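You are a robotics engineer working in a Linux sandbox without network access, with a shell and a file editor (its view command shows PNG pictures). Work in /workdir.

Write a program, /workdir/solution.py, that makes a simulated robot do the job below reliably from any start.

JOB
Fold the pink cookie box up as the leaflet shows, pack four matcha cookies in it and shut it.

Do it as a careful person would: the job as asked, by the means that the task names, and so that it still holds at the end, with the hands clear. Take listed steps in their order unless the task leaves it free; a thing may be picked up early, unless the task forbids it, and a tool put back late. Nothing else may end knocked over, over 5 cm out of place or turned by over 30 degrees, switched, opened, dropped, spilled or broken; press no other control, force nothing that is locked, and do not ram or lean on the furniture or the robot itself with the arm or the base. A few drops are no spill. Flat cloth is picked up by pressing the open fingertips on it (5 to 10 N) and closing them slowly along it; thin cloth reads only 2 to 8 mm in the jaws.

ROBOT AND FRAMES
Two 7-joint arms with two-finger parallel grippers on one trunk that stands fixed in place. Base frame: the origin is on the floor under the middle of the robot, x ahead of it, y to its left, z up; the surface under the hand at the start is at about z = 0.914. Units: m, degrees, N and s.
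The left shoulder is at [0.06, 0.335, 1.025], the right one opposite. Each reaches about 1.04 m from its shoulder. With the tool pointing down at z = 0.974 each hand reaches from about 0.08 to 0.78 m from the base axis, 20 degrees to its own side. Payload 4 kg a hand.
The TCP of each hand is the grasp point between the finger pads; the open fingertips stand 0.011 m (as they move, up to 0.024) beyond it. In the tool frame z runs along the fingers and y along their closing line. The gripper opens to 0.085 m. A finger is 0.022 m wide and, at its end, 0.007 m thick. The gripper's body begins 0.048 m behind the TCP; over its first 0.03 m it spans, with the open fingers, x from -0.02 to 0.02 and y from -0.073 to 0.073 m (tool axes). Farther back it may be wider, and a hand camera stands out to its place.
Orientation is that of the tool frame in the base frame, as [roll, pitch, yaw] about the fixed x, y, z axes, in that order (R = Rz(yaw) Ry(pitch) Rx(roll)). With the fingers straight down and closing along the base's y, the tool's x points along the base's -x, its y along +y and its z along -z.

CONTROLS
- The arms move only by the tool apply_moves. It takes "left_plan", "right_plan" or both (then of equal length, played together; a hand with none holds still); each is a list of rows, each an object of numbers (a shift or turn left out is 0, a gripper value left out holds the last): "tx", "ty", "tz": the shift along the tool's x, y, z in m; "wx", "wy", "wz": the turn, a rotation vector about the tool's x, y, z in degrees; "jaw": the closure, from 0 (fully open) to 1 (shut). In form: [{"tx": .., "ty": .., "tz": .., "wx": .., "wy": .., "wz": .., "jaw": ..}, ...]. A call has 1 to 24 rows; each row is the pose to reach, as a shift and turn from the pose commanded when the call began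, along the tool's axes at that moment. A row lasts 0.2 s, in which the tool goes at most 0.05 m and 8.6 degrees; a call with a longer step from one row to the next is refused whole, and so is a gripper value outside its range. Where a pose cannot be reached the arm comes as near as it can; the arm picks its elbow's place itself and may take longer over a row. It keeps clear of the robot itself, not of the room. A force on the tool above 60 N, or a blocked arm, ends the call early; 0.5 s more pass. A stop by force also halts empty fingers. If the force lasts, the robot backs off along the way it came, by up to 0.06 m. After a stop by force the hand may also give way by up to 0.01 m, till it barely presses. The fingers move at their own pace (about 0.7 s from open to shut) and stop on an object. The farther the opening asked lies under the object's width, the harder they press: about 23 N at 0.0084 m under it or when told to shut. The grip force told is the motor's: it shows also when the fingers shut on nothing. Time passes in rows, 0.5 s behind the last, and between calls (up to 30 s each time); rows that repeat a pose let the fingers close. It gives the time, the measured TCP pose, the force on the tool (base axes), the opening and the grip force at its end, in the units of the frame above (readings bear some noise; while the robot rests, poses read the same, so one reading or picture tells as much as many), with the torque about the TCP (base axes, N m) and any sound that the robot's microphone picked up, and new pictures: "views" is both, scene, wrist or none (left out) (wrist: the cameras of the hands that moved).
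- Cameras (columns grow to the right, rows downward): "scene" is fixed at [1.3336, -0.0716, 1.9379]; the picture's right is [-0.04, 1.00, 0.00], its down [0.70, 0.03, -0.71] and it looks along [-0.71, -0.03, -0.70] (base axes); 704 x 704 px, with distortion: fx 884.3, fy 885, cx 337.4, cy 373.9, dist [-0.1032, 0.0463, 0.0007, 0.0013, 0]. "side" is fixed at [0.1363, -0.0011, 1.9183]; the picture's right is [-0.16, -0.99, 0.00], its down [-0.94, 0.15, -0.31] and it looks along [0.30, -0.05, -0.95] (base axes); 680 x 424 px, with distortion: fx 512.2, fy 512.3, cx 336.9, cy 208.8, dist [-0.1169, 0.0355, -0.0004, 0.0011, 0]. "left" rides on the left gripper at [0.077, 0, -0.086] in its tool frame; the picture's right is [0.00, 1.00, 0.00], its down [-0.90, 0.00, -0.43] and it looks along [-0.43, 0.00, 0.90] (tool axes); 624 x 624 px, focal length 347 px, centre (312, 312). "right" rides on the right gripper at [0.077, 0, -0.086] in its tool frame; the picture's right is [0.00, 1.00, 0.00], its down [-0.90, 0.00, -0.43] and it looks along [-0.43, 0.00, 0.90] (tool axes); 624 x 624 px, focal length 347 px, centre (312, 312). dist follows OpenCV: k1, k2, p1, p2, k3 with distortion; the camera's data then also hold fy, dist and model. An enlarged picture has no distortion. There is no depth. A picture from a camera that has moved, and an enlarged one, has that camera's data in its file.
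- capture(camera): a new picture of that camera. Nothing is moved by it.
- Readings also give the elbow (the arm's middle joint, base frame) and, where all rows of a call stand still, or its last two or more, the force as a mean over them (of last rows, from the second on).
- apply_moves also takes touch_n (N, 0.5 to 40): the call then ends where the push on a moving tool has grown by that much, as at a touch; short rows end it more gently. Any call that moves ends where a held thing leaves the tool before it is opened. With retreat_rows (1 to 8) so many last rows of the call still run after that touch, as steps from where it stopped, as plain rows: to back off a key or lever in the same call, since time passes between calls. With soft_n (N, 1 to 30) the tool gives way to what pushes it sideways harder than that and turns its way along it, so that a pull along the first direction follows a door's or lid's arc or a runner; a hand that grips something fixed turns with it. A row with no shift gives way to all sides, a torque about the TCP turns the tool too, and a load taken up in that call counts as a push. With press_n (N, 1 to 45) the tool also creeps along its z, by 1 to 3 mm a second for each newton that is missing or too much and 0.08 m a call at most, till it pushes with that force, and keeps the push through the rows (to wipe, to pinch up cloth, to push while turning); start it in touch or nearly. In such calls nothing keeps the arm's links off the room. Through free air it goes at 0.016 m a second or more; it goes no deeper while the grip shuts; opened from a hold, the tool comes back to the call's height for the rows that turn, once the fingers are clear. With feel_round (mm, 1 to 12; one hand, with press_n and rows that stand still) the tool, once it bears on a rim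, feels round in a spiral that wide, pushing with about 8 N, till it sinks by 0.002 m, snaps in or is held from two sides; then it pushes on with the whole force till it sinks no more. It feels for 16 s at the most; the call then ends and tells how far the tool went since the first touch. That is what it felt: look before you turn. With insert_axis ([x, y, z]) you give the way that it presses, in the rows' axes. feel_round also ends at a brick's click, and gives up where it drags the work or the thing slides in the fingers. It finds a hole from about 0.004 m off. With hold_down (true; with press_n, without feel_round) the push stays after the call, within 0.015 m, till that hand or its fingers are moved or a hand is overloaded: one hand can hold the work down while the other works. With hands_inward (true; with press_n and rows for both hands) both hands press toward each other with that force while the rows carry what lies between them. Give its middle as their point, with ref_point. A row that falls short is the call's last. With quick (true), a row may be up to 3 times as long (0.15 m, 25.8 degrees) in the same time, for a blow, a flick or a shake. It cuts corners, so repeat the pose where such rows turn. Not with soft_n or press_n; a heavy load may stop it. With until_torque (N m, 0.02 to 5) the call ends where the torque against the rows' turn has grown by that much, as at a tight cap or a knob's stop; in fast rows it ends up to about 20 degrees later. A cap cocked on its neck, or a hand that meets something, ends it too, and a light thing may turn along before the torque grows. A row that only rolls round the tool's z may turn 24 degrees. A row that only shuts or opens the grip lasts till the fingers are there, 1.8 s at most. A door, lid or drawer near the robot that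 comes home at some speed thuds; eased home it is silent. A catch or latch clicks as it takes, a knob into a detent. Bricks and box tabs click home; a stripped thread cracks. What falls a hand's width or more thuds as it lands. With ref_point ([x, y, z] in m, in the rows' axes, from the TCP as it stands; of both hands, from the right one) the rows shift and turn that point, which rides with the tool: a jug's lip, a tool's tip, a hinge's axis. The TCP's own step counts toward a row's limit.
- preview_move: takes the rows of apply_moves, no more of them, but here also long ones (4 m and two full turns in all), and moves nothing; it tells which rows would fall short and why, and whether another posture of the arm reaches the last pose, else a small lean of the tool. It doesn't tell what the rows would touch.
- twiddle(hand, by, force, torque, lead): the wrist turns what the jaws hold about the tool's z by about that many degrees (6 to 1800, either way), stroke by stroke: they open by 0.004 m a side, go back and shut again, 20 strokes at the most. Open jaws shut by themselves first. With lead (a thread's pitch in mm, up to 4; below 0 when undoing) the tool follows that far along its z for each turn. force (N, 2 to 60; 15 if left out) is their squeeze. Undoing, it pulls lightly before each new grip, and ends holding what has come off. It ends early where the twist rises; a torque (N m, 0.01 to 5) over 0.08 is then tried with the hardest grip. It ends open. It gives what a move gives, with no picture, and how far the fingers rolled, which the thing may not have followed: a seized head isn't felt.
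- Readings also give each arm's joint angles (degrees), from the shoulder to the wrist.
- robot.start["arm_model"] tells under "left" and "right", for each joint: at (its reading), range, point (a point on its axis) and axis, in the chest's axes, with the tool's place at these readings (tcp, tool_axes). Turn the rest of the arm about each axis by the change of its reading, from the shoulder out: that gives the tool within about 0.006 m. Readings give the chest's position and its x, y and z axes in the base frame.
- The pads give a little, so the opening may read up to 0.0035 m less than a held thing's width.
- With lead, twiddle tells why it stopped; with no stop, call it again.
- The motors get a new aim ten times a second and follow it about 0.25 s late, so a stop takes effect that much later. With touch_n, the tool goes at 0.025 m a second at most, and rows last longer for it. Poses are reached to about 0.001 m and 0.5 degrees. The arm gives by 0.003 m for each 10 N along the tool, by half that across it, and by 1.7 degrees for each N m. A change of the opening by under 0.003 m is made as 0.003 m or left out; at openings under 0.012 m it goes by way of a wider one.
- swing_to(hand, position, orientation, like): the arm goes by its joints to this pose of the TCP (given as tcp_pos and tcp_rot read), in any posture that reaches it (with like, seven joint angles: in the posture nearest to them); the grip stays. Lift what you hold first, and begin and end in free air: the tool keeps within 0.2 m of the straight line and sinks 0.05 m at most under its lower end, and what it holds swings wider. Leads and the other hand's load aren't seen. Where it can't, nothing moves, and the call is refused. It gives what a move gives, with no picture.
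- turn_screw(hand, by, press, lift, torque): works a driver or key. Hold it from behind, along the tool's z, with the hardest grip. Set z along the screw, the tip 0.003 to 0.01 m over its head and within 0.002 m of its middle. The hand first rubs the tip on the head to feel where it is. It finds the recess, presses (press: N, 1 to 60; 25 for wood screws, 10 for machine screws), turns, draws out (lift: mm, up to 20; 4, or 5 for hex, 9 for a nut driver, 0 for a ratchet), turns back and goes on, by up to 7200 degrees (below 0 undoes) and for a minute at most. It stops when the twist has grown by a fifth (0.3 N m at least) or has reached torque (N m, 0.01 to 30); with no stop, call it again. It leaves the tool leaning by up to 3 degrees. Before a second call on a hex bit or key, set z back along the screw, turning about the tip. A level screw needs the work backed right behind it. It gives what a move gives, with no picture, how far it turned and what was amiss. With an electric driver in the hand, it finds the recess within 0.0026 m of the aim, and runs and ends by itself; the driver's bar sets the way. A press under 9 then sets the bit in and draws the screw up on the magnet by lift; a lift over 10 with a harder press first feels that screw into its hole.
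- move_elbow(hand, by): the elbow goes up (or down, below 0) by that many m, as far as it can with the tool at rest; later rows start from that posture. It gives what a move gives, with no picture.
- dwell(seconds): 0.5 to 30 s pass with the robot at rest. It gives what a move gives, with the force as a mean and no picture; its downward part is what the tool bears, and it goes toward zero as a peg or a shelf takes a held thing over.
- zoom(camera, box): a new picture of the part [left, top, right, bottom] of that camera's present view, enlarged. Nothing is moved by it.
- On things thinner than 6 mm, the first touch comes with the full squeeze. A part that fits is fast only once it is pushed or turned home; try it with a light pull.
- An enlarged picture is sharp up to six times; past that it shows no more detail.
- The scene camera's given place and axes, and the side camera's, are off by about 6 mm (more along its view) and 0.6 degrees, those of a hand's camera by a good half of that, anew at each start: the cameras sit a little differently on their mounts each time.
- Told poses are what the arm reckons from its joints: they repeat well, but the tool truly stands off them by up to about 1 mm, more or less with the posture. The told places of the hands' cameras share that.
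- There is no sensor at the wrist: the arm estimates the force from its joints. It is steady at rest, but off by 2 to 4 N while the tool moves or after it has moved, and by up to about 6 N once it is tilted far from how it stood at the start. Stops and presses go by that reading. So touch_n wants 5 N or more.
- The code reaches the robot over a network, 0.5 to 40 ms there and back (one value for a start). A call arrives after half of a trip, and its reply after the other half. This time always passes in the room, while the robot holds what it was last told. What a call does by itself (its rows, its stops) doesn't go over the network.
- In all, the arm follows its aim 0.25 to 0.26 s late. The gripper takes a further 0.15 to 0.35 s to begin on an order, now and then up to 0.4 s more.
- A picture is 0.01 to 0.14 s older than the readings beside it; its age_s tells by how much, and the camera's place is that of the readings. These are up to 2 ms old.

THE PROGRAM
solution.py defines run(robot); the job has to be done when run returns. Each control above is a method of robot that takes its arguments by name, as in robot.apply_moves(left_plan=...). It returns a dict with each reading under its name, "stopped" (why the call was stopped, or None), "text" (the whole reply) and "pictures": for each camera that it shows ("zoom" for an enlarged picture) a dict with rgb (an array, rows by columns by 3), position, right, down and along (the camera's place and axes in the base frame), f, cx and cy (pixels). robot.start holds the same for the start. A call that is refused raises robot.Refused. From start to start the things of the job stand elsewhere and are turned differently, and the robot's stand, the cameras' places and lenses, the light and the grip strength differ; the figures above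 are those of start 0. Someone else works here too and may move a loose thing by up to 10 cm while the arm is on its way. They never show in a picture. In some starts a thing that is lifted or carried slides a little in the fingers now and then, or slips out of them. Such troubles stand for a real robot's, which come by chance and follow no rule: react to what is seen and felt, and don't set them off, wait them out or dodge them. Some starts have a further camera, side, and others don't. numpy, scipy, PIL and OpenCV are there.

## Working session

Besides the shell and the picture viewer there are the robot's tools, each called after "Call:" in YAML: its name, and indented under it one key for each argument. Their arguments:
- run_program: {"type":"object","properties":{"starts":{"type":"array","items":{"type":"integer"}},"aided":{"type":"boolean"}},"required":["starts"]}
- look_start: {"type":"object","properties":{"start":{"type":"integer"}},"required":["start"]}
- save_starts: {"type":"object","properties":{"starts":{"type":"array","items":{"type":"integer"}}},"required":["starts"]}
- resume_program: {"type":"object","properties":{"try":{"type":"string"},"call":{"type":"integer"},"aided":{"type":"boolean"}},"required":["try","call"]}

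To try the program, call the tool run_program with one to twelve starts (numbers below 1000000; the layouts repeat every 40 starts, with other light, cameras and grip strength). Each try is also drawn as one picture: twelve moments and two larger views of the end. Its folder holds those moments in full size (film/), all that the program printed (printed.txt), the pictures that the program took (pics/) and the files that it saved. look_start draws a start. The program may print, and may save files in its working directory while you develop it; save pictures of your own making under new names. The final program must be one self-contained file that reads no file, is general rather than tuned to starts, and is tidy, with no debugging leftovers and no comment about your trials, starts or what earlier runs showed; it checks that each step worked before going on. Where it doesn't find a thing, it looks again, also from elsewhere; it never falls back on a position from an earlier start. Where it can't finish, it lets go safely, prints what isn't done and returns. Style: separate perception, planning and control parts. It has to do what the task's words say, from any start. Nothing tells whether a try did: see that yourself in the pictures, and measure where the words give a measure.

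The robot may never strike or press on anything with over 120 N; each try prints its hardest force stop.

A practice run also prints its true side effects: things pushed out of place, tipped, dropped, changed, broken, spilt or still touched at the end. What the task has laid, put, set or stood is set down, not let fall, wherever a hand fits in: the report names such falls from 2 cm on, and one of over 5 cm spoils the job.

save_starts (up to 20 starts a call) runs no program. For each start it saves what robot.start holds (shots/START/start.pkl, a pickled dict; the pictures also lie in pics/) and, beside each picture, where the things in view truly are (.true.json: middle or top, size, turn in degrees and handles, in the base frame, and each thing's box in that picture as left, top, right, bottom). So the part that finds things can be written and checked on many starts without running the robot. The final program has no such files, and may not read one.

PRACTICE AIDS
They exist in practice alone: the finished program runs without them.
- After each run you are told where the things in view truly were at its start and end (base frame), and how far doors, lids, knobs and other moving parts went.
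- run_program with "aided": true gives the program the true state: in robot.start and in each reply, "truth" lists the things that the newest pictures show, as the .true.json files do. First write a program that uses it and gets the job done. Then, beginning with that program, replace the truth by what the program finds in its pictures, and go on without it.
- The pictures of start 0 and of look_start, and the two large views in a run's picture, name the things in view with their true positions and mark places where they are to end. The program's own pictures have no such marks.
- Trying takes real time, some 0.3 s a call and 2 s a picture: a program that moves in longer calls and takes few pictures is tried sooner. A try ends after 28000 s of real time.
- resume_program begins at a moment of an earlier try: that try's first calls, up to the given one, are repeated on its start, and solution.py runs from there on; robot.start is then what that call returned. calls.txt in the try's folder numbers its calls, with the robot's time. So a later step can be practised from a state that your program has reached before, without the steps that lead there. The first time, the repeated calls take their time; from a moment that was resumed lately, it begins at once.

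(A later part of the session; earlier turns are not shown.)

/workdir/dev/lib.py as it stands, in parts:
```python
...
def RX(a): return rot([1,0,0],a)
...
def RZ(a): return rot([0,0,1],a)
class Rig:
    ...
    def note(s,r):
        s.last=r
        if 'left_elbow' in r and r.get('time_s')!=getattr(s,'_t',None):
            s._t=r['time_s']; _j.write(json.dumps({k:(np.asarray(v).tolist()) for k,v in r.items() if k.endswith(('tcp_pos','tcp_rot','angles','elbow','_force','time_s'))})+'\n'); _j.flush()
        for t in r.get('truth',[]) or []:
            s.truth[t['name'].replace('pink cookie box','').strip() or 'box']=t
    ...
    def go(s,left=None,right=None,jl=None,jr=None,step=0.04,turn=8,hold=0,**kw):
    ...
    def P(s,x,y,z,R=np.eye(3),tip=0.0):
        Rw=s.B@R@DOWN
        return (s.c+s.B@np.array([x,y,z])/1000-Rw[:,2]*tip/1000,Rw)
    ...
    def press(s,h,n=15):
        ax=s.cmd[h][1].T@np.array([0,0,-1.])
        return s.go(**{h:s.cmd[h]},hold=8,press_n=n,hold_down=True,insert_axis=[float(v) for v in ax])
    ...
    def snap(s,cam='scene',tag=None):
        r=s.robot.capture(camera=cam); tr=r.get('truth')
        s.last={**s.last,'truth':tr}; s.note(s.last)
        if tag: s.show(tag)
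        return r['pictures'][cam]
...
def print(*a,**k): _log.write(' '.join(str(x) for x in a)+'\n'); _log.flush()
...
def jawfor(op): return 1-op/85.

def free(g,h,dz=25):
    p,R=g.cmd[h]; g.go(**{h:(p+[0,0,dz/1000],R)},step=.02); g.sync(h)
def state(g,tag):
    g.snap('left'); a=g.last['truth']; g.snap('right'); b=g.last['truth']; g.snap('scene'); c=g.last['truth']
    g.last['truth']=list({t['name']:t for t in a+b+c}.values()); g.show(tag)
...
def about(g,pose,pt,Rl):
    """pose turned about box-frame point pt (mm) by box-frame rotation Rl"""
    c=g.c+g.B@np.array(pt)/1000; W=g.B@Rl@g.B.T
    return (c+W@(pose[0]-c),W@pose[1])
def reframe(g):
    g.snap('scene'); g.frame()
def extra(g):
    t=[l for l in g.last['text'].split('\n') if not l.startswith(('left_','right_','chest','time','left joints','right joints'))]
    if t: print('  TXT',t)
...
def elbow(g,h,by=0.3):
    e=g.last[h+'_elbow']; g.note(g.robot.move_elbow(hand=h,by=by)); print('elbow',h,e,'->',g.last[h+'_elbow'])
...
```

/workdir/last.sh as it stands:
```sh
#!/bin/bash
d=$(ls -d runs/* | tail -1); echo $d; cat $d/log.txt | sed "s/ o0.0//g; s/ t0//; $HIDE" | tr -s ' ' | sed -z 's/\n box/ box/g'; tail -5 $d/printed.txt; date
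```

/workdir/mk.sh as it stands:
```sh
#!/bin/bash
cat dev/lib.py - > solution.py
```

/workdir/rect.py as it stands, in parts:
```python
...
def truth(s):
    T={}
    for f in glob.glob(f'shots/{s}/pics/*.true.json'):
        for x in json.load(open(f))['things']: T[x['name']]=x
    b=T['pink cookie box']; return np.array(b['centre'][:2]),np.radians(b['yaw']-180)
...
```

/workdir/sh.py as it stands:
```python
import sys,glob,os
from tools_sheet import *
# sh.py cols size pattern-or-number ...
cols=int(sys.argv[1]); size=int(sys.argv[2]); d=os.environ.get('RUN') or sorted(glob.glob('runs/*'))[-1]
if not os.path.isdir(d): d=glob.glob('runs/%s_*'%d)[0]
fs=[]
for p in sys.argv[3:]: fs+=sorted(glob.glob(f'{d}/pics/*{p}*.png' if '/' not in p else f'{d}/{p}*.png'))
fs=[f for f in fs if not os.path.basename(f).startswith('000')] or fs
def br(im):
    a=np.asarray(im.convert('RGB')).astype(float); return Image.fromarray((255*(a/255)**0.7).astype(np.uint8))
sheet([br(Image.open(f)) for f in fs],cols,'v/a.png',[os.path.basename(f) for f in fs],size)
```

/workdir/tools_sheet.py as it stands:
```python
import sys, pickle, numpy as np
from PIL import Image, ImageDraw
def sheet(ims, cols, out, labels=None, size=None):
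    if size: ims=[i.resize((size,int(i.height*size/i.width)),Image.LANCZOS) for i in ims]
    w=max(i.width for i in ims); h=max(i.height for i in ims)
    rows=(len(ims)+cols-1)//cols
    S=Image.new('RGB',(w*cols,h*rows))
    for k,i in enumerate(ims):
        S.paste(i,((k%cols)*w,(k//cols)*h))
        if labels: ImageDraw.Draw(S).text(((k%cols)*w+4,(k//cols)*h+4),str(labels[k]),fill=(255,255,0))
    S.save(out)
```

```bash
cd /workdir; ls v pics | head -40; cat runs/028_start8/log.txt | tr -s ' ' | head -60; tail -30 runs/028_start8/solution.py; cat runs/028_start8/printed.txt | tail -20
```

```text
pics:

v:
a.png
b.png
nudge t=384.1 R [-0.7 29.6 94.2] F[ 1.5 -0.2 1.5] o0.0 L [ 0.3 74.3 61.4] F[2.1 0.7 0.2] o0.0
 box[0 0 1] y-173 t0 fw=89 iw=97 lf=100 lid=69 llw=96 ls=88 rfe=89 rlw=95 rs=90 wt=81
l77 t=385.3 R [ 0.4 33.7 78.8] F[ 2.7 -0.7 1.7] o0.0 L [ 0.2 74.7 61.3] F[ 2.2 1.7 -0.1] o0.0
 box[0 0 1] y-173 t0 fw=89 iw=97 lf=103 lid=77 llw=96 ls=88 rfe=89 rlw=95 rs=90 wt=81
l82 t=387.9 R [-0.3 36.3 68. ] F[0.6 0.6 1.5] o0.0 L [-0.2 89.4 32.9] F[ 0.9 -0.6 0.4] o0.0
 box[0 0 1] y-173 t0 bw=90 fw=89 iw=97 lf=96 lid=82 llw=96 ls=88 rlw=95 rs=90 wt=81
l86 t=388.8 R [ 0.5 37.3 58.9] F[ 1. -0.4 0.4] o0.0 L [-0.1 89.4 32.9] F[ 1. -0.7 0.4] o0.0
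 box[0 0 1] y-173 t0 bw=90 fw=89 iw=97 lf=96 lid=87 llw=96 ls=89 rlw=95 rs=90 wt=81
l90 t=389.8 R [ 0.5 37.8 50.6] F[ 0.5 -0.1 1.4] o0.0 L [-0.2 89.4 32.9] F[ 1. -0.7 0.4] o0.0
 box[0 0 1] y-173 t0 bw=90 fw=89 iw=97 lf=96 lid=91 llw=96 ls=89 rlw=95 rs=90 wt=81
push t=390.5 R [ 0.6 37.7 49.2] F[-0. -1. 6.3] o0.0 L [-0.3 89.4 32.9] F[ 1. -0.7 0.5] o0.0
 box[0 0 1] y-173 t0 bw=90 fw=89 iw=97 lf=96 lid=92 llw=96 ls=89 rlw=95 rs=90 wt=81
push t=391.2 R [ 0.7 37.7 48.9] F[-1.3 -1.9 13.4] o0.0 L [-0.4 89.3 33. ] F[ 1. -0.7 0.4] o0.0
 box[0 0 1] y-173 t0 bw=90 fw=89 iw=97 lf=96 lid=92 llw=96 ls=89 rlw=95 rs=90 wt=81
r15 t=392.6 R [ 0.4 38.2 65.8] F[ 1.5 -1.6 0.1] o0.0 L [-0.2 89.4 32.9] F[ 1.1 -0.7 0.5] o0.0
 box[0 0 1] y-173 t0 bw=89 fw=89 iw=97 lf=96 lid=84 llw=96 ls=89 rlw=95 rs=90 wt=81
rel t=394.3 R [ -0. 38. 170.] F[ 1.3 -0.1 -0.1] o0.0 L [-0.1 89.4 32.8] F[ 1. -0.7 0.4] o0.0
 box[0 0 1] y-173 t0 fw=89 iw=97 lf=96 lid=51 llw=96 ls=89 rbe=89 rlw=95 rs=90 wt=81
end t=406.1 R [ -0.1 38.1 170.3] F[1.4 0.4 0.6] o0.0 L [ -0.4 165.7 115.5] F[ 1.5 -0.4 -0.6] o0.0
 box[0 0 1] y-173 t0 fw=89 iw=97 lbe=88 lf=96 lid=51 llw=96 ls=89 rlw=95 rs=90 wt=81
    for f in (30,60,90,110,130,150,160,170,180):
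        persist(g,'left',roll(g,f),step=.005,hold=2); st(g,'f%d'%f)
def tiltback(g,h='left',y=10,top=88,lean=40,dwell=10):
    R=RX(-lean)@RZ(90)
    g.go(**{h:g.P(-76.5,y+55*np.tan(np.radians(lean)),80,R,24),'j'+h[0]:jawfor(35)},hold=2)
    g.go(**{h:g.P(-76.5,y,22,R,24)}); g.go(**{'j'+h[0]:1},hold=5)
    p0=g.cmd[h]
    def tl(a): p,Rr=about(g,p0,(0,-81.6,1.5),RX(a)); return (p-[0,0,0.001*min(1,a/10)],Rr)
    g.go(**{h:[tl(a) for a in np.linspace(0,top,15)[1:]]},step=.012); g.note(g.robot.dwell(seconds=dwell)); state(g,'tilt')
    g.go(**{h:[tl(a) for a in np.linspace(top,0,15)[1:]]},step=.012); state(g,'down')
def elbow(g,h,by=0.3):
    e=g.last[h+'_elbow']; g.note(g.robot.move_elbow(hand=h,by=by)); print('elbow',h,e,'->',g.last[h+'_elbow'])
def lidpt(b,l,r,out=0):
    b=np.radians(b); l=b+np.radians(l)
    return np.array([-81.6,1.5])+50*np.array([-np.cos(b),np.sin(b)])+r*np.array([-np.cos(l),np.sin(l)])+(1.5+out)*np.array([-np.sin(l),-np.cos(l)])
def fin(g,y,z,lean,X=0):
    T=RX(lean); p,R=g.P(X,y,z,T@RZ(-90),23.5); return (p-g.B@T@np.array([0,.011,0]),R)
def run(robot):
    g=Rig(robot); reframe(g); I=np.eye(3); g.shown=('right','left')
    def at(b,l,r,lean,out=0): return fin(g,*lidpt(b,l,r,out),lean)
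    g.go(left=[tipat(g,0,88,66,35,0,-7),tipat(g,0,69,66,35,0,-7)],step=.01); st(g,'nudge','left')
    g.go(right=at(90,77,130,17),step=.008); st(g,'l77','left')
    g.go(left=[tipat(g,0,88,66,35,0,-7),tipat(g,0,86,38,35,0,-7),tipat(g,0,83.6,38,35,0,-7)],step=.01)
    for l in (82,86,90):
        g.go(right=at(90,l,130,40-(l-30)/2),step=.008); st(g,'l%d'%l,'left')
    g.go(right=at(90,90,130,10,-5),step=.008); st(g,'push','left')
    g.go(right=at(90,90,130,10,-10),step=.008); st(g,'push','left')
    g.go(right=at(90,90,130,10,15),step=.008); st(g,'r15','left')
    g.go(right=at(90,90,130,10,120),step=.02); state(g,'rel')
    g.go(left=tipat(g,0,160,120,35,0,-7)); g.note(robot.dwell(seconds=10)); state(g,'end')
```

```bash
cd /workdir; for r in 022 023 025 026 027; do echo "== $r"; sed -n '/^def run/,$p' runs/${r}_start8/solution.py; done; sed -n '/^def run/,$p' runs/021_start8/solution.py
```

```text
== 022
def run(robot):
    g=Rig(robot); reframe(g); g.shown=('left',)
    rollover(g)
    g.go(jl=1,hold=5); st(g,'shut')
    g.go(jl=jawfor(30),hold=4); st(g,'open')
    g.go(left=tipat(g,0,78.3,90,3,30,0)); extra(g); state(g,'off'); zoom(g,'scene',(0,60,20),70)
== 023
def run(robot):
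    g=Rig(robot); reframe(g); g.shown=('left',); I=np.eye(3)
    g.go(left=g.P(0,78.3,62,I,24),jl=1,hold=3)
    for z in (52,49,46):
        g.go(left=g.P(0,78.3,z,I,24),step=.003,hold=1); print({k:v for k,v in g.last.items() if 'sound' in k or 'hear' in k}); st(g,'top%d'%z)
    g.go(left=g.P(0,78.3,90,I,24)); st(g,'after')
    free(g,'right',30); g.go(right=[g.P(0,-60,90,I,24),g.P(0,-300,90,I,24)])
    LR=RX(-30)
    g.go(left=[g.P(0,-130,90,LR,24),g.P(0,-170,10,LR,24)]); g.press('left',30); g.show('hold'); reframe(g); g.shown=('right',)
    lift(g,'right',(0,-284.5),(0,-1),38.5,I,half=7,force=11,upto=168,dwell=5); state(g,'flap')
    g.go(right=g.P(-125,-250,70,I,24))
    lift(g,'right',(-71.7,-240),(-1,0),42,I,upto=168,dwell=5); state(g,'near')
    g.go(right=g.P(125,-250,70,I,24)); g.frame()
    lift(g,'right',(71.7,-240),(1,0),42,I,upto=168,dwell=5); state(g,'far')
== 025
def run(robot):
    g=Rig(robot); reframe(g); g.shown=('left',); I=np.eye(3)
    free(g,'left',30); g.go(left=g.P(0,-100,100,RX(-30),24)); g.go(left=g.P(-60,60,100,RX(-30),24))
    elbow(g,'right'); elbow(g,'left')
    g.go(right=g.P(0,-250,200,I,24)); elbow(g,'right')
    R=RX(-45)@RZ(90); h='left'
    g.go(left=g.P(-76.5,65,80,R,24),jl=jawfor(35),hold=2)
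    g.go(left=g.P(-76.5,10,22,R,24)); g.go(jl=1,hold=5)
    g.go(left=[g.P(-76.5,10,27,R,24),g.P(-76.5,110,27,R,24),g.P(-76.5,110,22,R,24)],step=.02); reframe(g)
    p0=g.cmd[h]
    def tl(a): p,Rr=about(g,p0,(0,-81.6,1.5),RX(a)); return (p-[0,0,0.001*min(1,a/10)],Rr)
    g.go(right=g.P(0,-330,200,I,24)); elbow(g,'right')
    g.go(left=[tl(a) for a in np.linspace(0,65,12)[1:]],step=.012); g.note(g.robot.dwell(seconds=3)); state(g,'tilt')
    g.go(right=g.P(0,-380,200,I,24))
    g.go(left=[tl(a) for a in np.linspace(65,0,12)[1:]],step=.012); state(g,'down'); g.shown=('right',)
    def lidpt(b,l,r,out=0):
        b=np.radians(b); l=b+np.radians(l)
        return np.array([-81.6,1.5])+50*np.array([-np.cos(b),np.sin(b)])+r*np.array([-np.cos(l),np.sin(l)])+(1.5+out)*np.array([-np.sin(l),-np.cos(l)])
    def at(b,l,r,lean,out=0): return tipat(g,20,*lidpt(b,l,r,out),lean,0,7)[:2]
    g.go(right=tipat(g,20,-320,150,-30,0,7)[:2]); elbow(g,'right')
    g.go(right=tipat(g,20,-320,80,-30,0,7)[:2]); g.go(right=at(30,5,135,-40,3))
    g.go(right=[at(b,5,135,-40) for b in range(35,92,5)],step=.015); state(g,'b90')
    g.go(right=[at(90,l,130,-40) for l in (10,20,30)],step=.015); state(g,'l30')
    g.go(jl=jawfor(30),hold=4); p,R=g.cmd['left']; g.go(left=(p-R[:,2]*.15,R)); state(g,'free')
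    for l in (45,60,70,80,90):
        g.go(right=at(90,l,130,-40+(l-30)/3),step=.008); extra(g); state(g,'l%d'%l)
    g.go(right=at(90,90,130,-20,-5),step=.008);extra(g); state(g,'push'); zoom(g,'scene',(0,0,30),110)
    g.go(right=at(90,90,130,-20,15),step=.008); state(g,'r15')
    g.go(right=at(90,90,130,-20,120),step=.02); state(g,'rel'); zoom(g,'scene',(0,0,30),110)
== 026
def run(robot):
    g=Rig(robot); reframe(g); I=np.eye(3); g.shown=('right',)
    def lidpt(b,l,r,out=0):
        b=np.radians(b); l=b+np.radians(l)
        return np.array([-81.6,1.5])+50*np.array([-np.cos(b),np.sin(b)])+r*np.array([-np.cos(l),np.sin(l)])+(1.5+out)*np.array([-np.sin(l),-np.cos(l)])
    def fin(y,z,lean):
        T=RX(lean); p,R=g.P(20,y,z,T@RZ(-90),23.5); return (p-g.B@T@np.array([0,.011,0]),R)
    def at(b,l,r,lean,out=0): return fin(*lidpt(b,l,r,out),lean)
    g.go(right=g.P(0,-330,200,RZ(-90),24)); elbow(g,'right')
    g.go(right=fin(-310,150,35)); elbow(g,'right')
    g.go(right=fin(-300,65,35)); g.go(right=at(22,0,140,40,3))
    g.go(right=[at(b,5,138,40) for b in range(25,92,5)],step=.015); state(g,'b90')
    g.go(right=[at(90,l,130,40) for l in (10,20,30)],step=.015); state(g,'l30')
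    g.go(jl=jawfor(30),hold=4); p,R=g.cmd['left']; g.go(left=(p-R[:,2]*.15,R)); state(g,'free')
    for l in (45,60,70,80,90):
        g.go(right=at(90,l,130,40-(l-30)/2),step=.008); state(g,'l%d'%l)
    g.go(right=at(90,90,130,10,-5),step=.008); state(g,'push'); zoom(g,'scene',(0,0,30),110)
    g.go(right=at(90,90,130,10,15),step=.008); state(g,'r15')
    g.go(right=at(90,90,130,10,120),step=.02); state(g,'rel'); zoom(g,'scene',(0,0,30),110)
== 027
def run(robot):
    g=Rig(robot); reframe(g); I=np.eye(3); g.shown=('right',)
    def at(b,l,r,lean,out=0): return fin(g,*lidpt(b,l,r,out),lean)
    g.go(jl=jawfor(30),hold=4); p,R=g.cmd['left']; g.go(left=(p-R[:,2]*.08,R)); reframe(g)
    g.go(left=tipat(g,0,100,80,35,0,-7)); g.go(left=[tipat(g,0,90,38,35,0,-7),tipat(g,0,83.6,38,35,0,-7)],step=.01)
    g.go(right=g.P(0,-330,200,RZ(-90),24)); elbow(g,'right')
    g.go(right=fin(g,-310,150,35)); elbow(g,'right')
    g.go(right=fin(g,-300,65,35)); g.go(right=at(22,0,140,40,3))
    g.go(right=[at(b,5,138,40) for b in range(25,92,5)],step=.015); state(g,'b90')
    g.go(right=[at(90,l,130,40) for l in (10,20,30)],step=.015); state(g,'l30')
    for l in (45,60,70,80,90):
        g.go(right=at(90,l,130,40-(l-30)/2),step=.008); state(g,'l%d'%l)
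    g.go(right=at(90,90,130,10,-5),step=.008); state(g,'push'); zoom(g,'scene',(0,0,30),110)
    g.go(right=at(90,90,130,10,15),step=.008); state(g,'r15')
    g.go(right=at(90,90,130,10,120),step=.02); state(g,'rel'); zoom(g,'scene',(0,0,30),110)
def run(robot):
    g=Rig(robot); g.frame(); g.shown=('right',)
    LR=RX(-20); I=np.eye(3)
    g.go(left=g.P(20,120,120,LR),right=g.P(-140,0,100),jr=1,jl=1)
    g.go(left=g.P(0,35,8,LR,24))
    g.press('left',30); g.show('hold')
    lift(g,'right',(-76.5,0),(-1,0),50,I,upto=156,shift=(0,-45),dwell=15); state(g,'near')
    g.go(right=[g.P(-120,-100,75,I,24),g.P(140,-100,75,I,24),g.P(143,-30,75,I,24)])
    g.frame()
    lift(g,'right',(76.5,-20),(1,0),50,I,upto=156,shift=(0,-25),dwell=15); state(g,'far')
    g.frame()
    ear(g,'right',1,-1,86,160,I); g.go(right=g.P(0,-120,80,I,24))
    ear(g,'right',-1,-1,86,160,I); state(g,'backears')
    g.shown=('left',)
    g.go(right=[g.P(0,-60,80,RX(20),24),g.P(0,-40,8,RX(20),24)]); g.press('right',30)
    free(g,'left',30); g.go(left=g.P(0,90,80,I,24)); g.snap('left'); g.frame()
    ear(g,'left',1,1,86,150,I); g.go(left=g.P(0,120,80,I,24))
    ear(g,'left',-1,1,86,150,I); state(g,'ears')
    free(g,'right',30); g.go(right=g.P(0,-60,120,RX(20),24)); g.go(right=g.P(0,-330,300,RX(20),24)); g.frame()
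    tiltfront(g)
    g.go(left=g.P(0,200,130,RX(-20),24)); reframe(g)
    g.go(right=g.P(0,-60,120,RX(20),24));g.go(right=g.P(0,-40,8,RX(20),24)); g.press('right',30); reframe(g); state(g,'held')
    rollover(g)
    g.go(jl=1,hold=5); st(g,'shut')
    g.go(jl=jawfor(30),hold=4); st(g,'open')
    g.go(left=tipat(g,0,78.3,90,3,30,0)); extra(g); state(g,'off'); zoom(g,'scene',(0,60,20),70)
```

View /workdir/runs/028_start8/film.png

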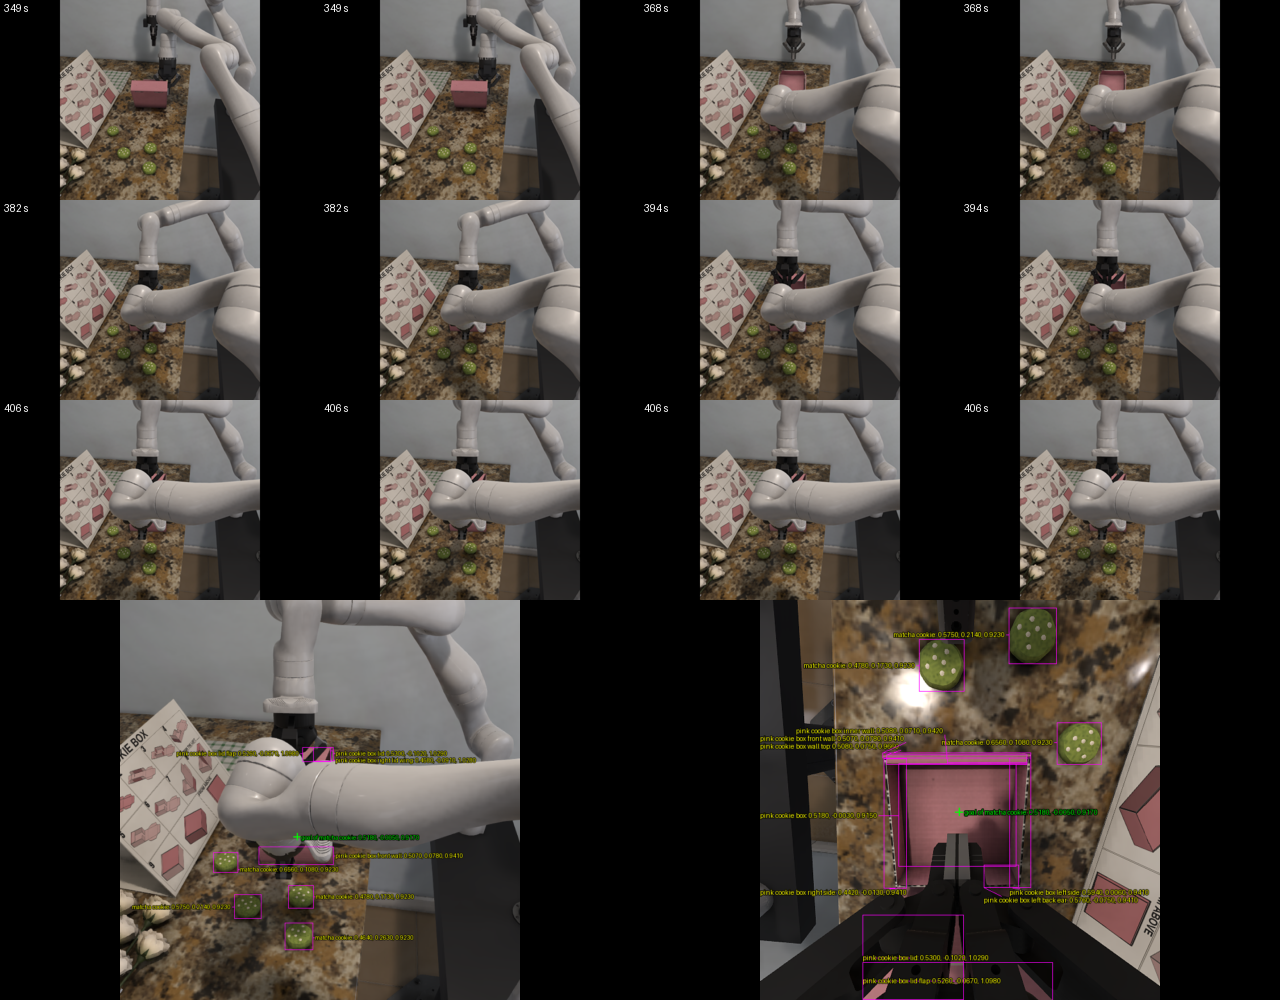

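```bash
cd /workdir; cat runs/023_start8/calls.txt | sed -n '130,160p' | cut -c1-150; cat runs/023_start8/log.txt | tr -s ' ' | head -24; ls runs/*/pics | grep -i zoom | head; ls runs/00*
```

```text
130 216.6 s capture
131 216.6 s capture
132 216.6 s capture
133 216.6 s zoom
134 216.7 s capture
135 218.0 s apply_moves
136 219.5 s apply_moves
137 219.5 s capture
138 220.4 s apply_moves
139 220.4 s capture
140 221.4 s apply_moves
141 221.4 s capture
142 222.3 s apply_moves
143 222.3 s capture
144 223.4 s apply_moves
145 225.7 s apply_moves
146 227.8 s apply_moves
147 230.1 s apply_moves
148 230.1 s capture
149 231.4 s apply_moves
150 232.5 s apply_moves
151 233.8 s apply_moves
152 234.5 s apply_moves
153 236.8 s apply_moves
154 236.8 s capture
155 238.4 s apply_moves
156 242.7 s apply_moves
157 248.2 s dwell
158 248.2 s capture
159 252.5 s apply_moves
160 252.5 s capture
{'heard': 'click, click'}
 TXT ['heard: click, click']
top52 t=219.5 L [-0.9 78.6 53.9] F[1.1 0.5 2.5] o0.0
 box[0 0 1] y-174 t0 fw=89 iw=98 lbe=90 lfe=89 ls=88 rbe=92 rfe=89 rs=89 wt=80
{}
top49 t=220.4 L [-0.9 78.4 53.6] F[0.1 1.2 7.3] o0.0
 box[0 0 1] y-174 t0 fw=89 iw=98 lbe=90 lfe=89 ls=88 rbe=92 rfe=89 rs=89 wt=80
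{}
top46 t=221.4 L [-1.2 78.1 53.4] F[ 0. 1.2 10.1] o0.0
 box[0 0 1] y-174 t0 fw=90 iw=97 lbe=90 lfe=90 ls=88 rbe=92 rfe=89 rs=89 wt=81
after t=222.3 L [-0.7 78.4 90.3] F[ 1. -1.1 -1. ] o0.0
 box[0 0 1] y-174 t0 fw=89 iw=97 lbe=90 lfe=89 ls=88 rbe=92 rfe=89 rs=89 wt=81
hold t=230.1 L [ -0.3 -170.2 3.3] F[-4.1 10.8 29.1] o0.0
 box[0 0 1] y-174 t0 iw=97 lbe=90 ls=88 rbe=92 rs=89
pre 5.4 t=234.5 R [ -0.6 -331.7 -0.4] F[ 2.1 -10.1 0.3] o0.0
 box[1 0 1] y-174 t0 iw=97 lbe=90 ls=88 rbe=92 rs=89
stroke t=236.8 R [ -0.5 -324.2 23.4] F[ 0.6 -8.1 1.1] o0.0
 box[1 0 2] y-174 t0 iw=97 lbe=90 lf=35 ls=88 rbe=92 rs=89
top t=248.2 R [ -0.4 -262.1 10. ] F[ 2.6 -0.7 2.3] o0.0
 box[1 0 2] y-174 t0 iw=97 lbe=90 lf=164 ls=88 rbe=92 rs=89
flap t=252.5 R [ -0.1 -328.4 59.2] F[ 2. -0.1 0. ] o0.0
 box[1 0 2] y-174 t0 iw=97 lbe=90 lf=96 ls=88 rbe=92 rs=89
pre 8.1 t=258.9 R [-123.7 -239.4 0. ] F[-12.2 -1.9 5.4] o0.0
 box[ 1 -1 2] y-174 t0 iw=97 lbe=90 lf=96 ls=88 rbe=92 rs=89
001_zoom.json
001_zoom.png
002_zoom.json
002_zoom.png
003_zoom.json
003_zoom.png
001_zoom.json
001_zoom.png
002_zoom.json
002_zoom.png
runs/002_start0:
calls.txt
film
film.png
pics
printed.txt
solution.py

runs/003_start1:
calls.txt
film
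film.png
pics
printed.txt
solution.py

runs/004_start8:
calls.txt
film
film.png
pics
printed.txt
solution.py

runs/005_start8:
calls.txt
film
film.png
log.txt
pics
printed.txt
solution.py

runs/006_start8:
calls.txt
film
film.png
log.txt
pics
printed.txt
solution.py

runs/007_start8:
calls.txt
film
film.png
log.txt
pics
printed.txt
solution.py

runs/008_start8:
calls.txt
film
film.png
log.txt
pics
printed.txt
solution.py

runs/009_start8:
calls.txt
film
film.png
log.txt
pics
printed.txt
solution.py
```

```bash
cd /workdir; ls runs/002_start0/pics runs/003_start1/pics; RUN=002 python3 sh.py 2 640 zoom
```

```text
runs/002_start0/pics:
000_left.json
000_left.png
000_right.json
000_right.png
000_scene.json
000_scene.png
000_side.json
000_side.png
001_zoom.json
001_zoom.png
002_zoom.json
002_zoom.png
003_zoom.json
003_zoom.png

runs/003_start1/pics:
000_left.json
000_left.png
000_right.json
000_right.png
000_scene.json
000_scene.png
000_side.json
000_side.png
001_zoom.json
001_zoom.png
002_zoom.json
002_zoom.png
003_zoom.json
003_zoom.png
004_zoom.json
004_zoom.png
005_zoom.json
005_zoom.png
006_zoom.json
006_zoom.png
```

View /workdir/v/a.png

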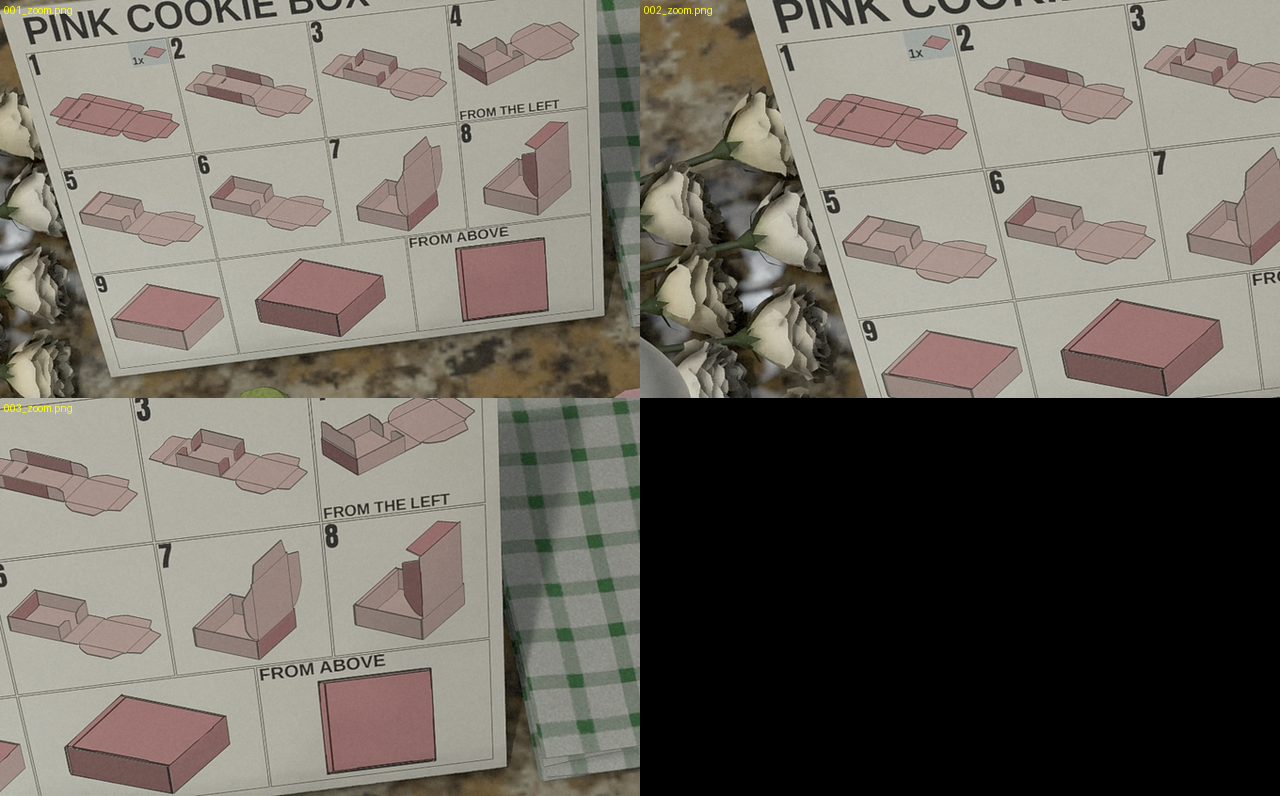

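```bash
cd /workdir; python3 - <<'EOF'
import json,glob
S=set()
for f in glob.glob('shots/*/pics/*.true.json'):
    for t in json.load(open(f))['things']:
        if t['name'] in('matcha cookie','pink cookie box'): S.add((t['name'],tuple(t['size'])))
print(S)
EOF
cat >> dev/lib.py <<'EOF'
def lift2(g,h,hinge,out,L,R,half,upto,dwell=5,force=13,shift=None,back=60):
    hinge=np.array(hinge,float); out=np.array(out,float)
    def pt(d,z,sh=0): q=hinge+out*(d+half)+sh; return g.P(q[0],q[1],z,R,24)
    def at(a,pre,ov):
        sh=0 if shift is None else np.array(shift)*np.clip((a-50)/50,0,1)
        a=np.radians(a)
        if a<np.pi/2: return pt(L*np.cos(a)-pre+1.5*np.sin(a),L*np.sin(a)-ov,sh)
        r=L-ov
        return pt(r*np.cos(a)+1.5*np.sin(a)-pre,1.5+r*np.sin(a)-1.5*np.cos(a),sh)
    g.go(**{h:[pt(L+5,60),pt(L+5,4)]}); g.go(**{h:[pt(L+5,-.7),pt(L-2,-.7)]},step=.003)
    p,Rw=g.cmd[h]; ax=[float(v) for v in Rw.T@g.B@[-out[0],-out[1],0]]
    top=.56*L; n=12; rows=[(p,Rw)]*6+[(p+[0,0,top/1000*k/n],Rw) for k in range(1,n+1)]
    g.go(**{h:rows},press_n=force,insert_axis=ax); g.snap(h,'edge')
    g.go(**{h:[at(36,-16,.7),pt(L+5,1)]},step=.01)
    g.go(**{h:[at(a,np.interp(a,[15,30,60],[3,6,2]),11) for a in np.linspace(14,upto,18)]},step=.008)
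    if dwell: g.note(g.robot.dwell(seconds=dwell))
    g.snap(h,'top')
    g.go(**{h:[at(a,0,8) for a in np.linspace(upto,min(60,upto*.4),6)]+[pt(L,back)]},step=.01)
def tipped(g,a,R,y=15,z=22,back=0):
    p,Rw=g.P(-76.5,y,z,R,24); p,Rw=about(g,(p,Rw),(0,-81.6,1.5),RX(a)); return (p-[0,0,0.001*min(1,a/10)]-Rw[:,2]*back/1000,Rw)
EOF
./mk.sh <<'EOF'
def run(robot):
    g=Rig(robot); reframe(g); g.shown=('right',); I=np.eye(3); h='right'
    free(g,'right',30); g.go(right=[g.P(0,-50,100,RX(20),24),g.P(-60,-60,100,RZ(-90),24)],left=g.P(-60,260,150,I,24)); elbow(g,h)
    R=RX(-20)@RZ(-90)
    g.go(right=tipped(g,0,R,back=60),jr=jawfor(35),hold=2); g.go(right=tipped(g,0,R)); g.go(jr=1,hold=5)
    g.go(right=[g.P(-76.5,15,27,R,24),g.P(-76.5,95,27,R,24),g.P(-76.5,95,22,R,24)],step=.02); g.c=g.c+g.B@[0,.08,0]
    g.go(right=[tipped(g,a,R) for a in np.linspace(0,90,16)[1:]],step=.012); extra(g); g.note(robot.dwell(seconds=15)); state(g,'tilt')
    g.go(right=[tipped(g,a,R) for a in np.linspace(90,48,8)[1:]],step=.012); g.go(jr=jawfor(35),hold=5); state(g,'open')
    g.go(right=tipped(g,48,R,back=70)); R2=RZ(-180)
    g.go(right=[g.P(-40,-300,120,RZ(-90),24),g.P(0,-330,90,R2,24)],jr=1); elbow(g,h); state(g,'away')
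    LR=RX(-27)
    g.go(left=[g.P(-20,100,230,LR,24),g.P(0,-110,190,LR,24),g.P(0,-185,10,LR,24)]); g.press('left',30); state(g,'hold')
    lift2(g,h,(0,-284.5),(0,-1),38.5,R2,7,112,dwell=0); state(g,'flap')
    R3=RZ(-270)
    g.go(right=g.P(-125,-240,70,R3,24)); lift2(g,h,(-71.7,-240),(-1,0),42,R3,7,168); state(g,'near')
    g.go(right=[g.P(-110,-270,70,R3,24),g.P(110,-270,70,R3,24)]); lift2(g,h,(71.7,-240),(1,0),42,R3,7,168); state(g,'far')
    free(g,'left',20); g.go(left=[g.P(0,-110,190,LR,24),g.P(-20,100,230,LR,24),g.P(-60,200,200,I,24)]); state(g,'left off')
    t=g.truth['box']['tilt']
    g.go(right=[g.P(0,-270,100,RZ(-180),24),g.P(-76,-250,120,RZ(-90),24),tipped(g,t,R,back=70)],jr=jawfor(35)); elbow(g,h)
    g.go(right=tipped(g,t,R)); g.go(jr=1,hold=5); state(g,'pinched')
    g.go(right=[tipped(g,a,R) for a in np.linspace(t,0,10)[1:]],step=.012); g.go(jr=jawfor(35),hold=5); g.go(right=tipped(g,0,R,back=70)); state(g,'down')
EOF
```

```text
{('matcha cookie', (0.05, 0.049, 0.018)), ('pink cookie box', (0.153, 0.163, 0.003))}
```

Call:
resume_program:
  try: "023_start8"
  call: 143
  aided: true

```text
start 8: the program ran to its end; ended at 360 s after 85 calls; force stops 0; side effects: none; picture: runs/030_start8/film.png
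truly, at the start (base frame, m): pink cookie box middle [0.527, -0.097, 0.915], turned -173.0 degrees; matcha cookie middle [0.478, 0.173, 0.923], turned 11.0 degrees; pink cookie box inside top [0.527, -0.099, 0.917], turned -173.0 degrees; matcha cookie middle [0.656, 0.108, 0.923], turned 101.0 degrees; matcha cookie middle [0.575, 0.214, 0.923], turned 64.0 degrees; matcha cookie middle [0.464, 0.263, 0.923], turned -75.0 degrees; pink cookie box right side middle [0.426, -0.109, 0.915], turned to -0.0 degrees (shut 90.0, open 0.0); pink cookie box right back ear middle [0.438, -0.215, 0.915], turned to 0.0 degrees (shut 90.0, open 0.0); pink cookie box right front ear middle [0.414, -0.002, 0.915], turned to -0.0 degrees (shut 90.0, open 0.0); pink cookie box back wall middle [0.539, -0.203, 0.915], turned to -0.0 degrees (shut 90.0, open 0.0); pink cookie box front wall middle [0.515, 0.009, 0.915], turned to -0.0 degrees (shut 90.0, open 0.0); pink cookie box wall top middle [0.512, 0.037, 0.915], turned to -0.0 degrees (shut 90.0, open 0.0); pink cookie box left side middle [0.628, -0.086, 0.915], turned to -0.0 degrees (shut 90.0, open 0.0); pink cookie box inner wall middle [0.508, 0.065, 0.915], turned to 0.0 degrees (shut 90.0, open 0.0); pink cookie box left back ear middle [0.64, -0.191, 0.915], turned to 0.0 degrees (shut 90.0, open 0.0); pink cookie box right lid wing middle [0.461, -0.318, 0.915], turned to 0.0 degrees (shut 90.0, open 0.0)
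truly, at the end (base frame, m): pink cookie box middle [0.533, -0.06, 0.915], turned 143.0 degrees; matcha cookie middle [0.478, 0.173, 0.923], turned 11.0 degrees; pink cookie box inside top [0.532, -0.061, 0.917], turned 143.0 degrees; matcha cookie middle [0.656, 0.108, 0.923], turned 101.0 degrees; matcha cookie middle [0.575, 0.214, 0.923], turned 64.0 degrees; matcha cookie middle [0.464, 0.263, 0.923], turned -75.0 degrees; pink cookie box right side middle [0.472, -0.014, 0.941], turned to 89.9 degrees (shut 90.0, open 0.0); pink cookie box right back ear middle [0.447, -0.092, 0.941], turned to 90.7 degrees (shut 90.0, open 0.0); pink cookie box right front ear middle [0.543, 0.031, 0.941], turned to 89.6 degrees (shut 90.0, open 0.0); pink cookie box wall top middle [0.581, 0.002, 0.966], turned to 81.5 degrees (shut 90.0, open 0.0); pink cookie box inner wall middle [0.578, -0.001, 0.942], turned to 97.6 degrees (shut 90.0, open 0.0); pink cookie box front wall middle [0.583, 0.005, 0.941], turned to 89.5 degrees (shut 90.0, open 0.0); pink cookie box back wall middle [0.47, -0.143, 0.927], turned to 28.1 degrees (shut 90.0, open 0.0); pink cookie box right lid wing middle [0.357, -0.163, 0.991], turned to 75.4 degrees (shut 90.0, open 0.0); pink cookie box left back ear middle [0.524, -0.152, 0.941], turned to 89.4 degrees (shut 90.0, open 0.0); pink cookie box left side middle [0.594, -0.107, 0.941], turned to 88.8 degrees (shut 90.0, open 0.0)
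truly, parts that move: pink cookie box right side turns from 90 (shut) to 0 (open) degrees: -0 at the start, -0 to 90 on the way, 89.9 at the end; pink cookie box right back ear turns from 90 (shut) to 0 (open) degrees: 0 at the start, 0 to 92 on the way, 90.7 at the end; pink cookie box right front ear turns from 90 (shut) to 0 (open) degrees: -0 at the start, -0 to 89.8 on the way, 89.6 at the end; pink cookie box back wall turns from 90 (shut) to 0 (open) degrees: -0 at the start, -0.7 to 79.1 on the way, 28.1 at the end; pink cookie box front wall turns from 90 (shut) to 0 (open) degrees: -0 at the start, -0 to 90.2 on the way, 89.5 at the end; pink cookie box wall top turns from 90 (shut) to 0 (open) degrees: -0 at the start, -0 to 81.5 on the way, 81.5 at the end; pink cookie box left side turns from 90 (shut) to 0 (open) degrees: -0 at the start, -0 to 88.8 on the way, 88.8 at the end; pink cookie box inner wall turns from 90 (shut) to 0 (open) degrees: 0 at the start, 0 to 99.6 on the way, 97.6 at the end
```

```bash
cd /workdir; HIDE='s/ \(lbe\|lfe\|rbe\|rfe\|ls\|rs\|fw\|wt\|iw\)=[0-9]*//g' ./last.sh
```

```text
runs/030_start8
elbow right [0.2242, -0.3439, 1.412] -> [0.214, -0.3269, 1.4161]
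OFF right 31.6 0.3 ['right hand out of reach, approached as far as the arm can: row 4 (row 4: the arm would meet the other arm; short by 0.013 m and 0.0 degrees)', "right joints allow a turn about the tool's z of: [50.0, -90.0]"]
STOP stopped in row 17 (right hand): the arm was blocked (upper arm on some
 TXT ['the right upper arm leant on something, up to 36 N', 'stops so far: 1', 'stopped in row 17 (right hand): the arm was blocked (upper arm on something outside); the commanded pose is now the measured one']
tilt t=254.9 R [-76.6 -88.6 102.1] F[3.5 1.8 0.9] o3.1 box[ 0 -72 85] y-174 t81 bw=79 lid=2 rlw=0
open t=259.2 R [-76.1 -34.3 84.2] F[ 2.7 -0.1 0.4] o34.7 box[ 1 -6 1] y-174 bw=34 rlw=0
elbow right [0.2491, -0.3601, 1.3999] -> [0.2482, -0.3601, 1.4]
away t=265.3 R [ -0.9 -332. 88. ] F[ 0.6 -1.1 0. ] box[ 1 -6 1] y-174 bw=29 lid=-1 rlw=0
hold t=271.1 R [ -1.3 -331.5 88.4] F[ 0.4 -1.7 -0.7] box[ 1 -16 40] y-174 t28 bw=28 rlw=0
edge t=278.7 R [ -0.5 -272.1 19.3] F[ 0.9 -0.5 -0.2] box[ 1 -16 40] y-174 t28 bw=28 rlw=0
top t=285.5 R [ -0.1 -280.6 27.6] F[ 1.2 -0.6 -0.3] box[ 1 -16 40] y-174 t28 bw=28 rlw=0
flap t=288.4 R [ -0.3 -330. 60.2] F[ 0.5 -0.7 -0.2] box[ 1 -16 40] y-174 t28 bw=28 rlw=0
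edge t=298.4 R [-110.1 -241.5 21. ] F[-9.1 -3.7 0.7] box[ 2 -17 40] y-174 t28 bw=28 rlw=30
top t=310.0 R [ -40. -238.1 14.2] F[ 1.3 -1.9 2.8] box[ 3 -17 40] y-174 t28 bw=28 rlw=159
near t=313.5 R [-115.7 -238.8 61.5] F[ 0.5 -1. 0.7] box[ 3 -17 40] y-174 t28 bw=28 rlw=75
edge t=322.5 R [ 44.2 -237.8 28.1] F[ 0.4 -0.7 0.4] box[ 3 -18 40] y-174 t28 bw=28 rlw=75
top t=335.2 R [ 47.2 -240.3 11.6] F[ 0.8 -1.2 3.3] box[ 3 -18 40] y-174 t28 bw=28 llw=163 rlw=75
far t=338.8 R [ 120.2 -240. 58.9] F[ 1.2 -0.3 -0.1] box[ 3 -18 40] y-174 t28 bw=28 llw=76 rlw=75
left off t=344.1 R [ 121.5 -240.1 59.1] F[1. 0.1 0.3] box[ 3 -6 1] y-174 bw=26 lid=-1 llw=77 rlw=75
OFF right 25.0 1.9 ['right hand out of reach, approached as far as the arm can: row 8 (row 8: the arm would meet the other arm; short by 0.025 m and 2.0 degrees)', "right joints allow a turn about the tool's z of: [10.0, -150.0]", 'hardest press of base, trunk or arm so far: 34 N', 'stops so far: 1']
elbow right [0.2791, -0.183, 1.353] -> [0.279, -0.1839, 1.353]
OFF right 67.0 1.9 ['right hand out of reach, approached as far as the arm can: row 1 (row 1: the arm would meet the other arm; short by 0.033 m and 1.0 degrees)', "right joints allow a turn about the tool's z of: [20.0, -150.0]", 'hardest press of base, trunk or arm so far: 34 N', 'stops so far: 1']
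pinched t=356.3 R [-77.2 15.3 88.7] F[-0.2 -0.3 0.6] box[ 7 -40 1] y143 bw=28 lid=-1 rlw=75
OFF right 65.9 1.9 ['right hand out of reach, approached as far as the arm can: row 1 (row 1: the arm would meet the other arm; short by 0.01 m and 0.0 degrees)', "right joints allow a turn about the tool's z of: [10.0, -150.0]", 'hardest press of base, trunk or arm so far: 34 N', 'stops so far: 1']
down t=360.1 R [-77. 15.4 87.6] F[-0.4 -0.3 0.6] o34.7 box[ 7 -40 1] y143 bw=28 rlw=75
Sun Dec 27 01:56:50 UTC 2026
```

```bash
cd /workdir; cat runs/023_start8/log.txt | tr -s ' ' | sed -z 's/\n box/ box/g' | tail -9 | cut -c1-150; python3 kin.py 030 right | cut -c1-130 | head -40
```

```text
stroke t=274.9 R [-110.8 -239. 23.9] F[ 1. 0.2 -0.6] o0.0 box[ 1 -2 2] y-173 t0 iw=97 lbe=90 lf=96 ls=88 rbe=92 rlw=2 rs=89
pre 11.9 t=279.8 R [-120.3 -238.7 -0.3] F[-12.6 0.5 5.9] o0.0 box[ 1 -2 2] y-173 t0 iw=97 lbe=90 lf=96 ls=88 rbe=92 rlw=2 rs=89
stroke t=282.1 R [-113.7 -239.1 20.9] F[-4.4 -1.6 -3.2] o0.0 box[ 0 -2 2] y-173 t0 iw=97 lbe=90 lf=96 ls=88 rbe=92 rlw=32 rs=89
top t=293.9 R [ -49.6 -238.4 10.9] F[ 1.8 -0.4 3.7] o0.0 box[ 0 -2 2] y-173 t0 iw=97 lbe=90 lf=96 ls=88 rbe=92 rlw=162 rs=89
near t=297.4 R [-124.4 -238.8 59.5] F[ 0.8 -0.7 0.1] o0.0 box[ 0 -3 2] y-173 t0 iw=97 lbe=90 lf=96 ls=88 rbe=92 rlw=95 rs=89
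pre 5.2 t=302.9 R [ 125.2 -239.4 0.3] F[12. -1.7 0.4] o0.0 box[1 0 2] y-173 t0 lbe=90 lf=96 llw=1 ls=88 rbe=92 rlw=95 rs=89
stroke t=305.2 R [ 117.2 -239.9 23.8] F[ 8.2 -2.2 -0.3] o0.0 box[1 0 2] y-173 t0 lbe=90 lf=96 llw=35 ls=88 rbe=92 rlw=95 rs=89
top t=316.7 R [ 50.5 -238.7 10.1] F[2.6 1.5 2.8] o0.0 box[1 0 2] y-173 t0 iw=97 lbe=90 lf=96 llw=166 ls=88 rbe=92 rlw=95 rs=89
far t=320.2 R [ 123.8 -239.5 59.6] F[ 1. -0.4 -0.3] o0.0 box[1 0 2] y-173 t0 lbe=90 lf=96 llw=96 ls=88 rbe=92 rlw=95 rs=89
r 222 [-24  45 -60  87  22  60 152] p [ 0.536 -0.149  0.939] z [-0.03  0.35 -0.94] err 0.5 sw -42 pinv -42
r 223 [-24  44 -60  86  21  63 152] p [ 0.535 -0.151  0.953] z [-0.04  0.34 -0.94] err 0.4 sw -42 pinv -41
r 228 [ -3  24 -36  83  14  78  62] p [ 0.477 -0.167  1.037] z [ 0.  0. -1.] err 0.4 sw -17 pinv -16
r 229 [  3  22 -26  83   9  77  66] p [ 0.477 -0.167  1.037] z [-0.  0. -1.] err 0.3 sw -12 pinv -17
r 231 [ 32  34 -22  71  26  92  41] p [ 0.45  -0.064  1.014] z [ 0.03 -0.34 -0.94] err 0.6 sw -15 pinv -15
r 232 [ 30  35 -22  80  27  82  39] p [ 0.451 -0.086  0.958] z [ 0.03 -0.34 -0.94] err 0.4 sw -14 pinv -14
r 236 [ 35  39 -22  73  26  87  37] p [ 0.446 -0.038  0.962] z [ 0.03 -0.34 -0.94] err 0.8 sw -15 pinv -15
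r 239 [-44  41 -52 104 -37  60 118] p [ 0.457 -0.14   1.027] z [-0.09  0.88 -0.46] err 0.9 sw -33 pinv -36
r 257 [-12  23 -39  95 -14  59  79] p [ 0.451 -0.075  1.021] z [-0.05  0.46 -0.89] err 0.5 sw -17 pinv -17
r 260 [-18  20 -40  88 -16  71  80] p [ 0.454 -0.107  1.082] z [-0.05  0.47 -0.88] err 0.2 sw -16 pinv -16
r 264 [-7 27 -8 75  3 78  6] p [ 0.555 -0.352  1.025] z [-0.  0. -1.] err 0.6 sw -5 pinv -6
r 273 [-8 31 -7 85  4 64  6] p [ 0.556 -0.358  0.939] z [-0.  0. -1.] err 1.1 sw -5 pinv -5
r 279 [-1 29 -8 84  4 66 -2] p [ 0.551 -0.293  0.957] z [-0.  0. -1.] err 1.6 sw -5 pinv -5
r 281 [-7 31 -7 85  4 64  6] p [ 0.558 -0.355  0.94 ] z [ 0.  0. -1.] err 1.4 sw -5 pinv -5
r 286 [-1 29 -7 83  4 68 -1] p [ 0.552 -0.301  0.966] z [-0.  0. -1.] err 1.0 sw -5 pinv -5
r 288 [-7 28 -7 79  3 74  6] p [ 0.557 -0.35   0.998] z [-0. -0. -1.] err 1.4 sw -4 pinv -4
r 292 [ 15  10   7 102  -1  68 -91] p [ 0.422 -0.273  1.008] z [-0. -0. -1.] err 0.8 sw 1 pinv 1
r 293 [ 15  15   7 110  -2  56 -91] p [ 0.422 -0.273  0.942] z [-0.01 -0.   -1.  ] err 0.7 sw 2 pinv 2
r 298 [ 14  16   7 104  -2  61 -90] p [ 0.439 -0.273  0.959] z [-0.02 -0.01 -1.  ] err 1.4 sw 2 pinv 2
r 300 [ 15  15   7 110  -2  54 -90] p [ 0.427 -0.272  0.94 ] z [ 0.02  0.01 -1.  ] err 1.1 sw 2 pinv 2
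r 304 [ 14  24   8  95  -4  60 -89] p [ 0.507 -0.263  0.952] z [ 0.02  0.   -1.  ] err 1.1 sw 3 pinv 3
r 314 [ 15  11   8 103  -2  65 -91] p [ 0.432 -0.272  0.999] z [ 0.02  0.   -1.  ] err 1.1 sw 2 pinv 2
r 316 [  9  43  10  49  -7  87 -85] p [ 0.664 -0.276  1.014] z [ 0.02  0.   -1.  ] err 1.0 sw 6 pinv 6
r 317 [ 12  47  10  53  -7  79 -88] p [ 0.678 -0.244  0.948] z [ 0.02  0.   -1.  ] err 1.4 sw 7 pinv 6
r 318 [ 12  46  10  56  -7  77 -87] p [ 0.671 -0.245  0.943] z [ 0.02  0.   -1.  ] err 1.4 sw 7 pinv 6
r 322 [ 14  33  10  76  -6  70 -87] p [ 0.59  -0.253  0.966] z [ 0.02  0.   -1.  ] err 0.5 sw 5 pinv 5
r 325 [ 12  47  10  54  -8  79 -87] p [ 0.672 -0.247  0.938] z [ 0.  0. -1.] err 1.1 sw 7 pinv 7
r 330 [ 14  35  11  75  -7  70 -87] p [ 0.595 -0.256  0.95 ] z [ 0.01  0.   -1.  ] err 1.3 sw 6 pinv 6
r 339 [ 12  45  11  48  -8  87 -87] p [ 0.667 -0.248  0.996] z [ 0.  0. -1.] err 1.3 sw 7 pinv 7
r 350 [-13  17 -28  86   8  79  81] p [ 0.473 -0.279  1.058] z [-0.  0. -1.] err 0.7 sw -10 pinv -11
r 352 [ 35  39 -28  61  28  98  37] p [ 0.444 -0.007  1.027] z [ 0.03 -0.31 -0.95] err 0.3 sw -20 pinv -20
```

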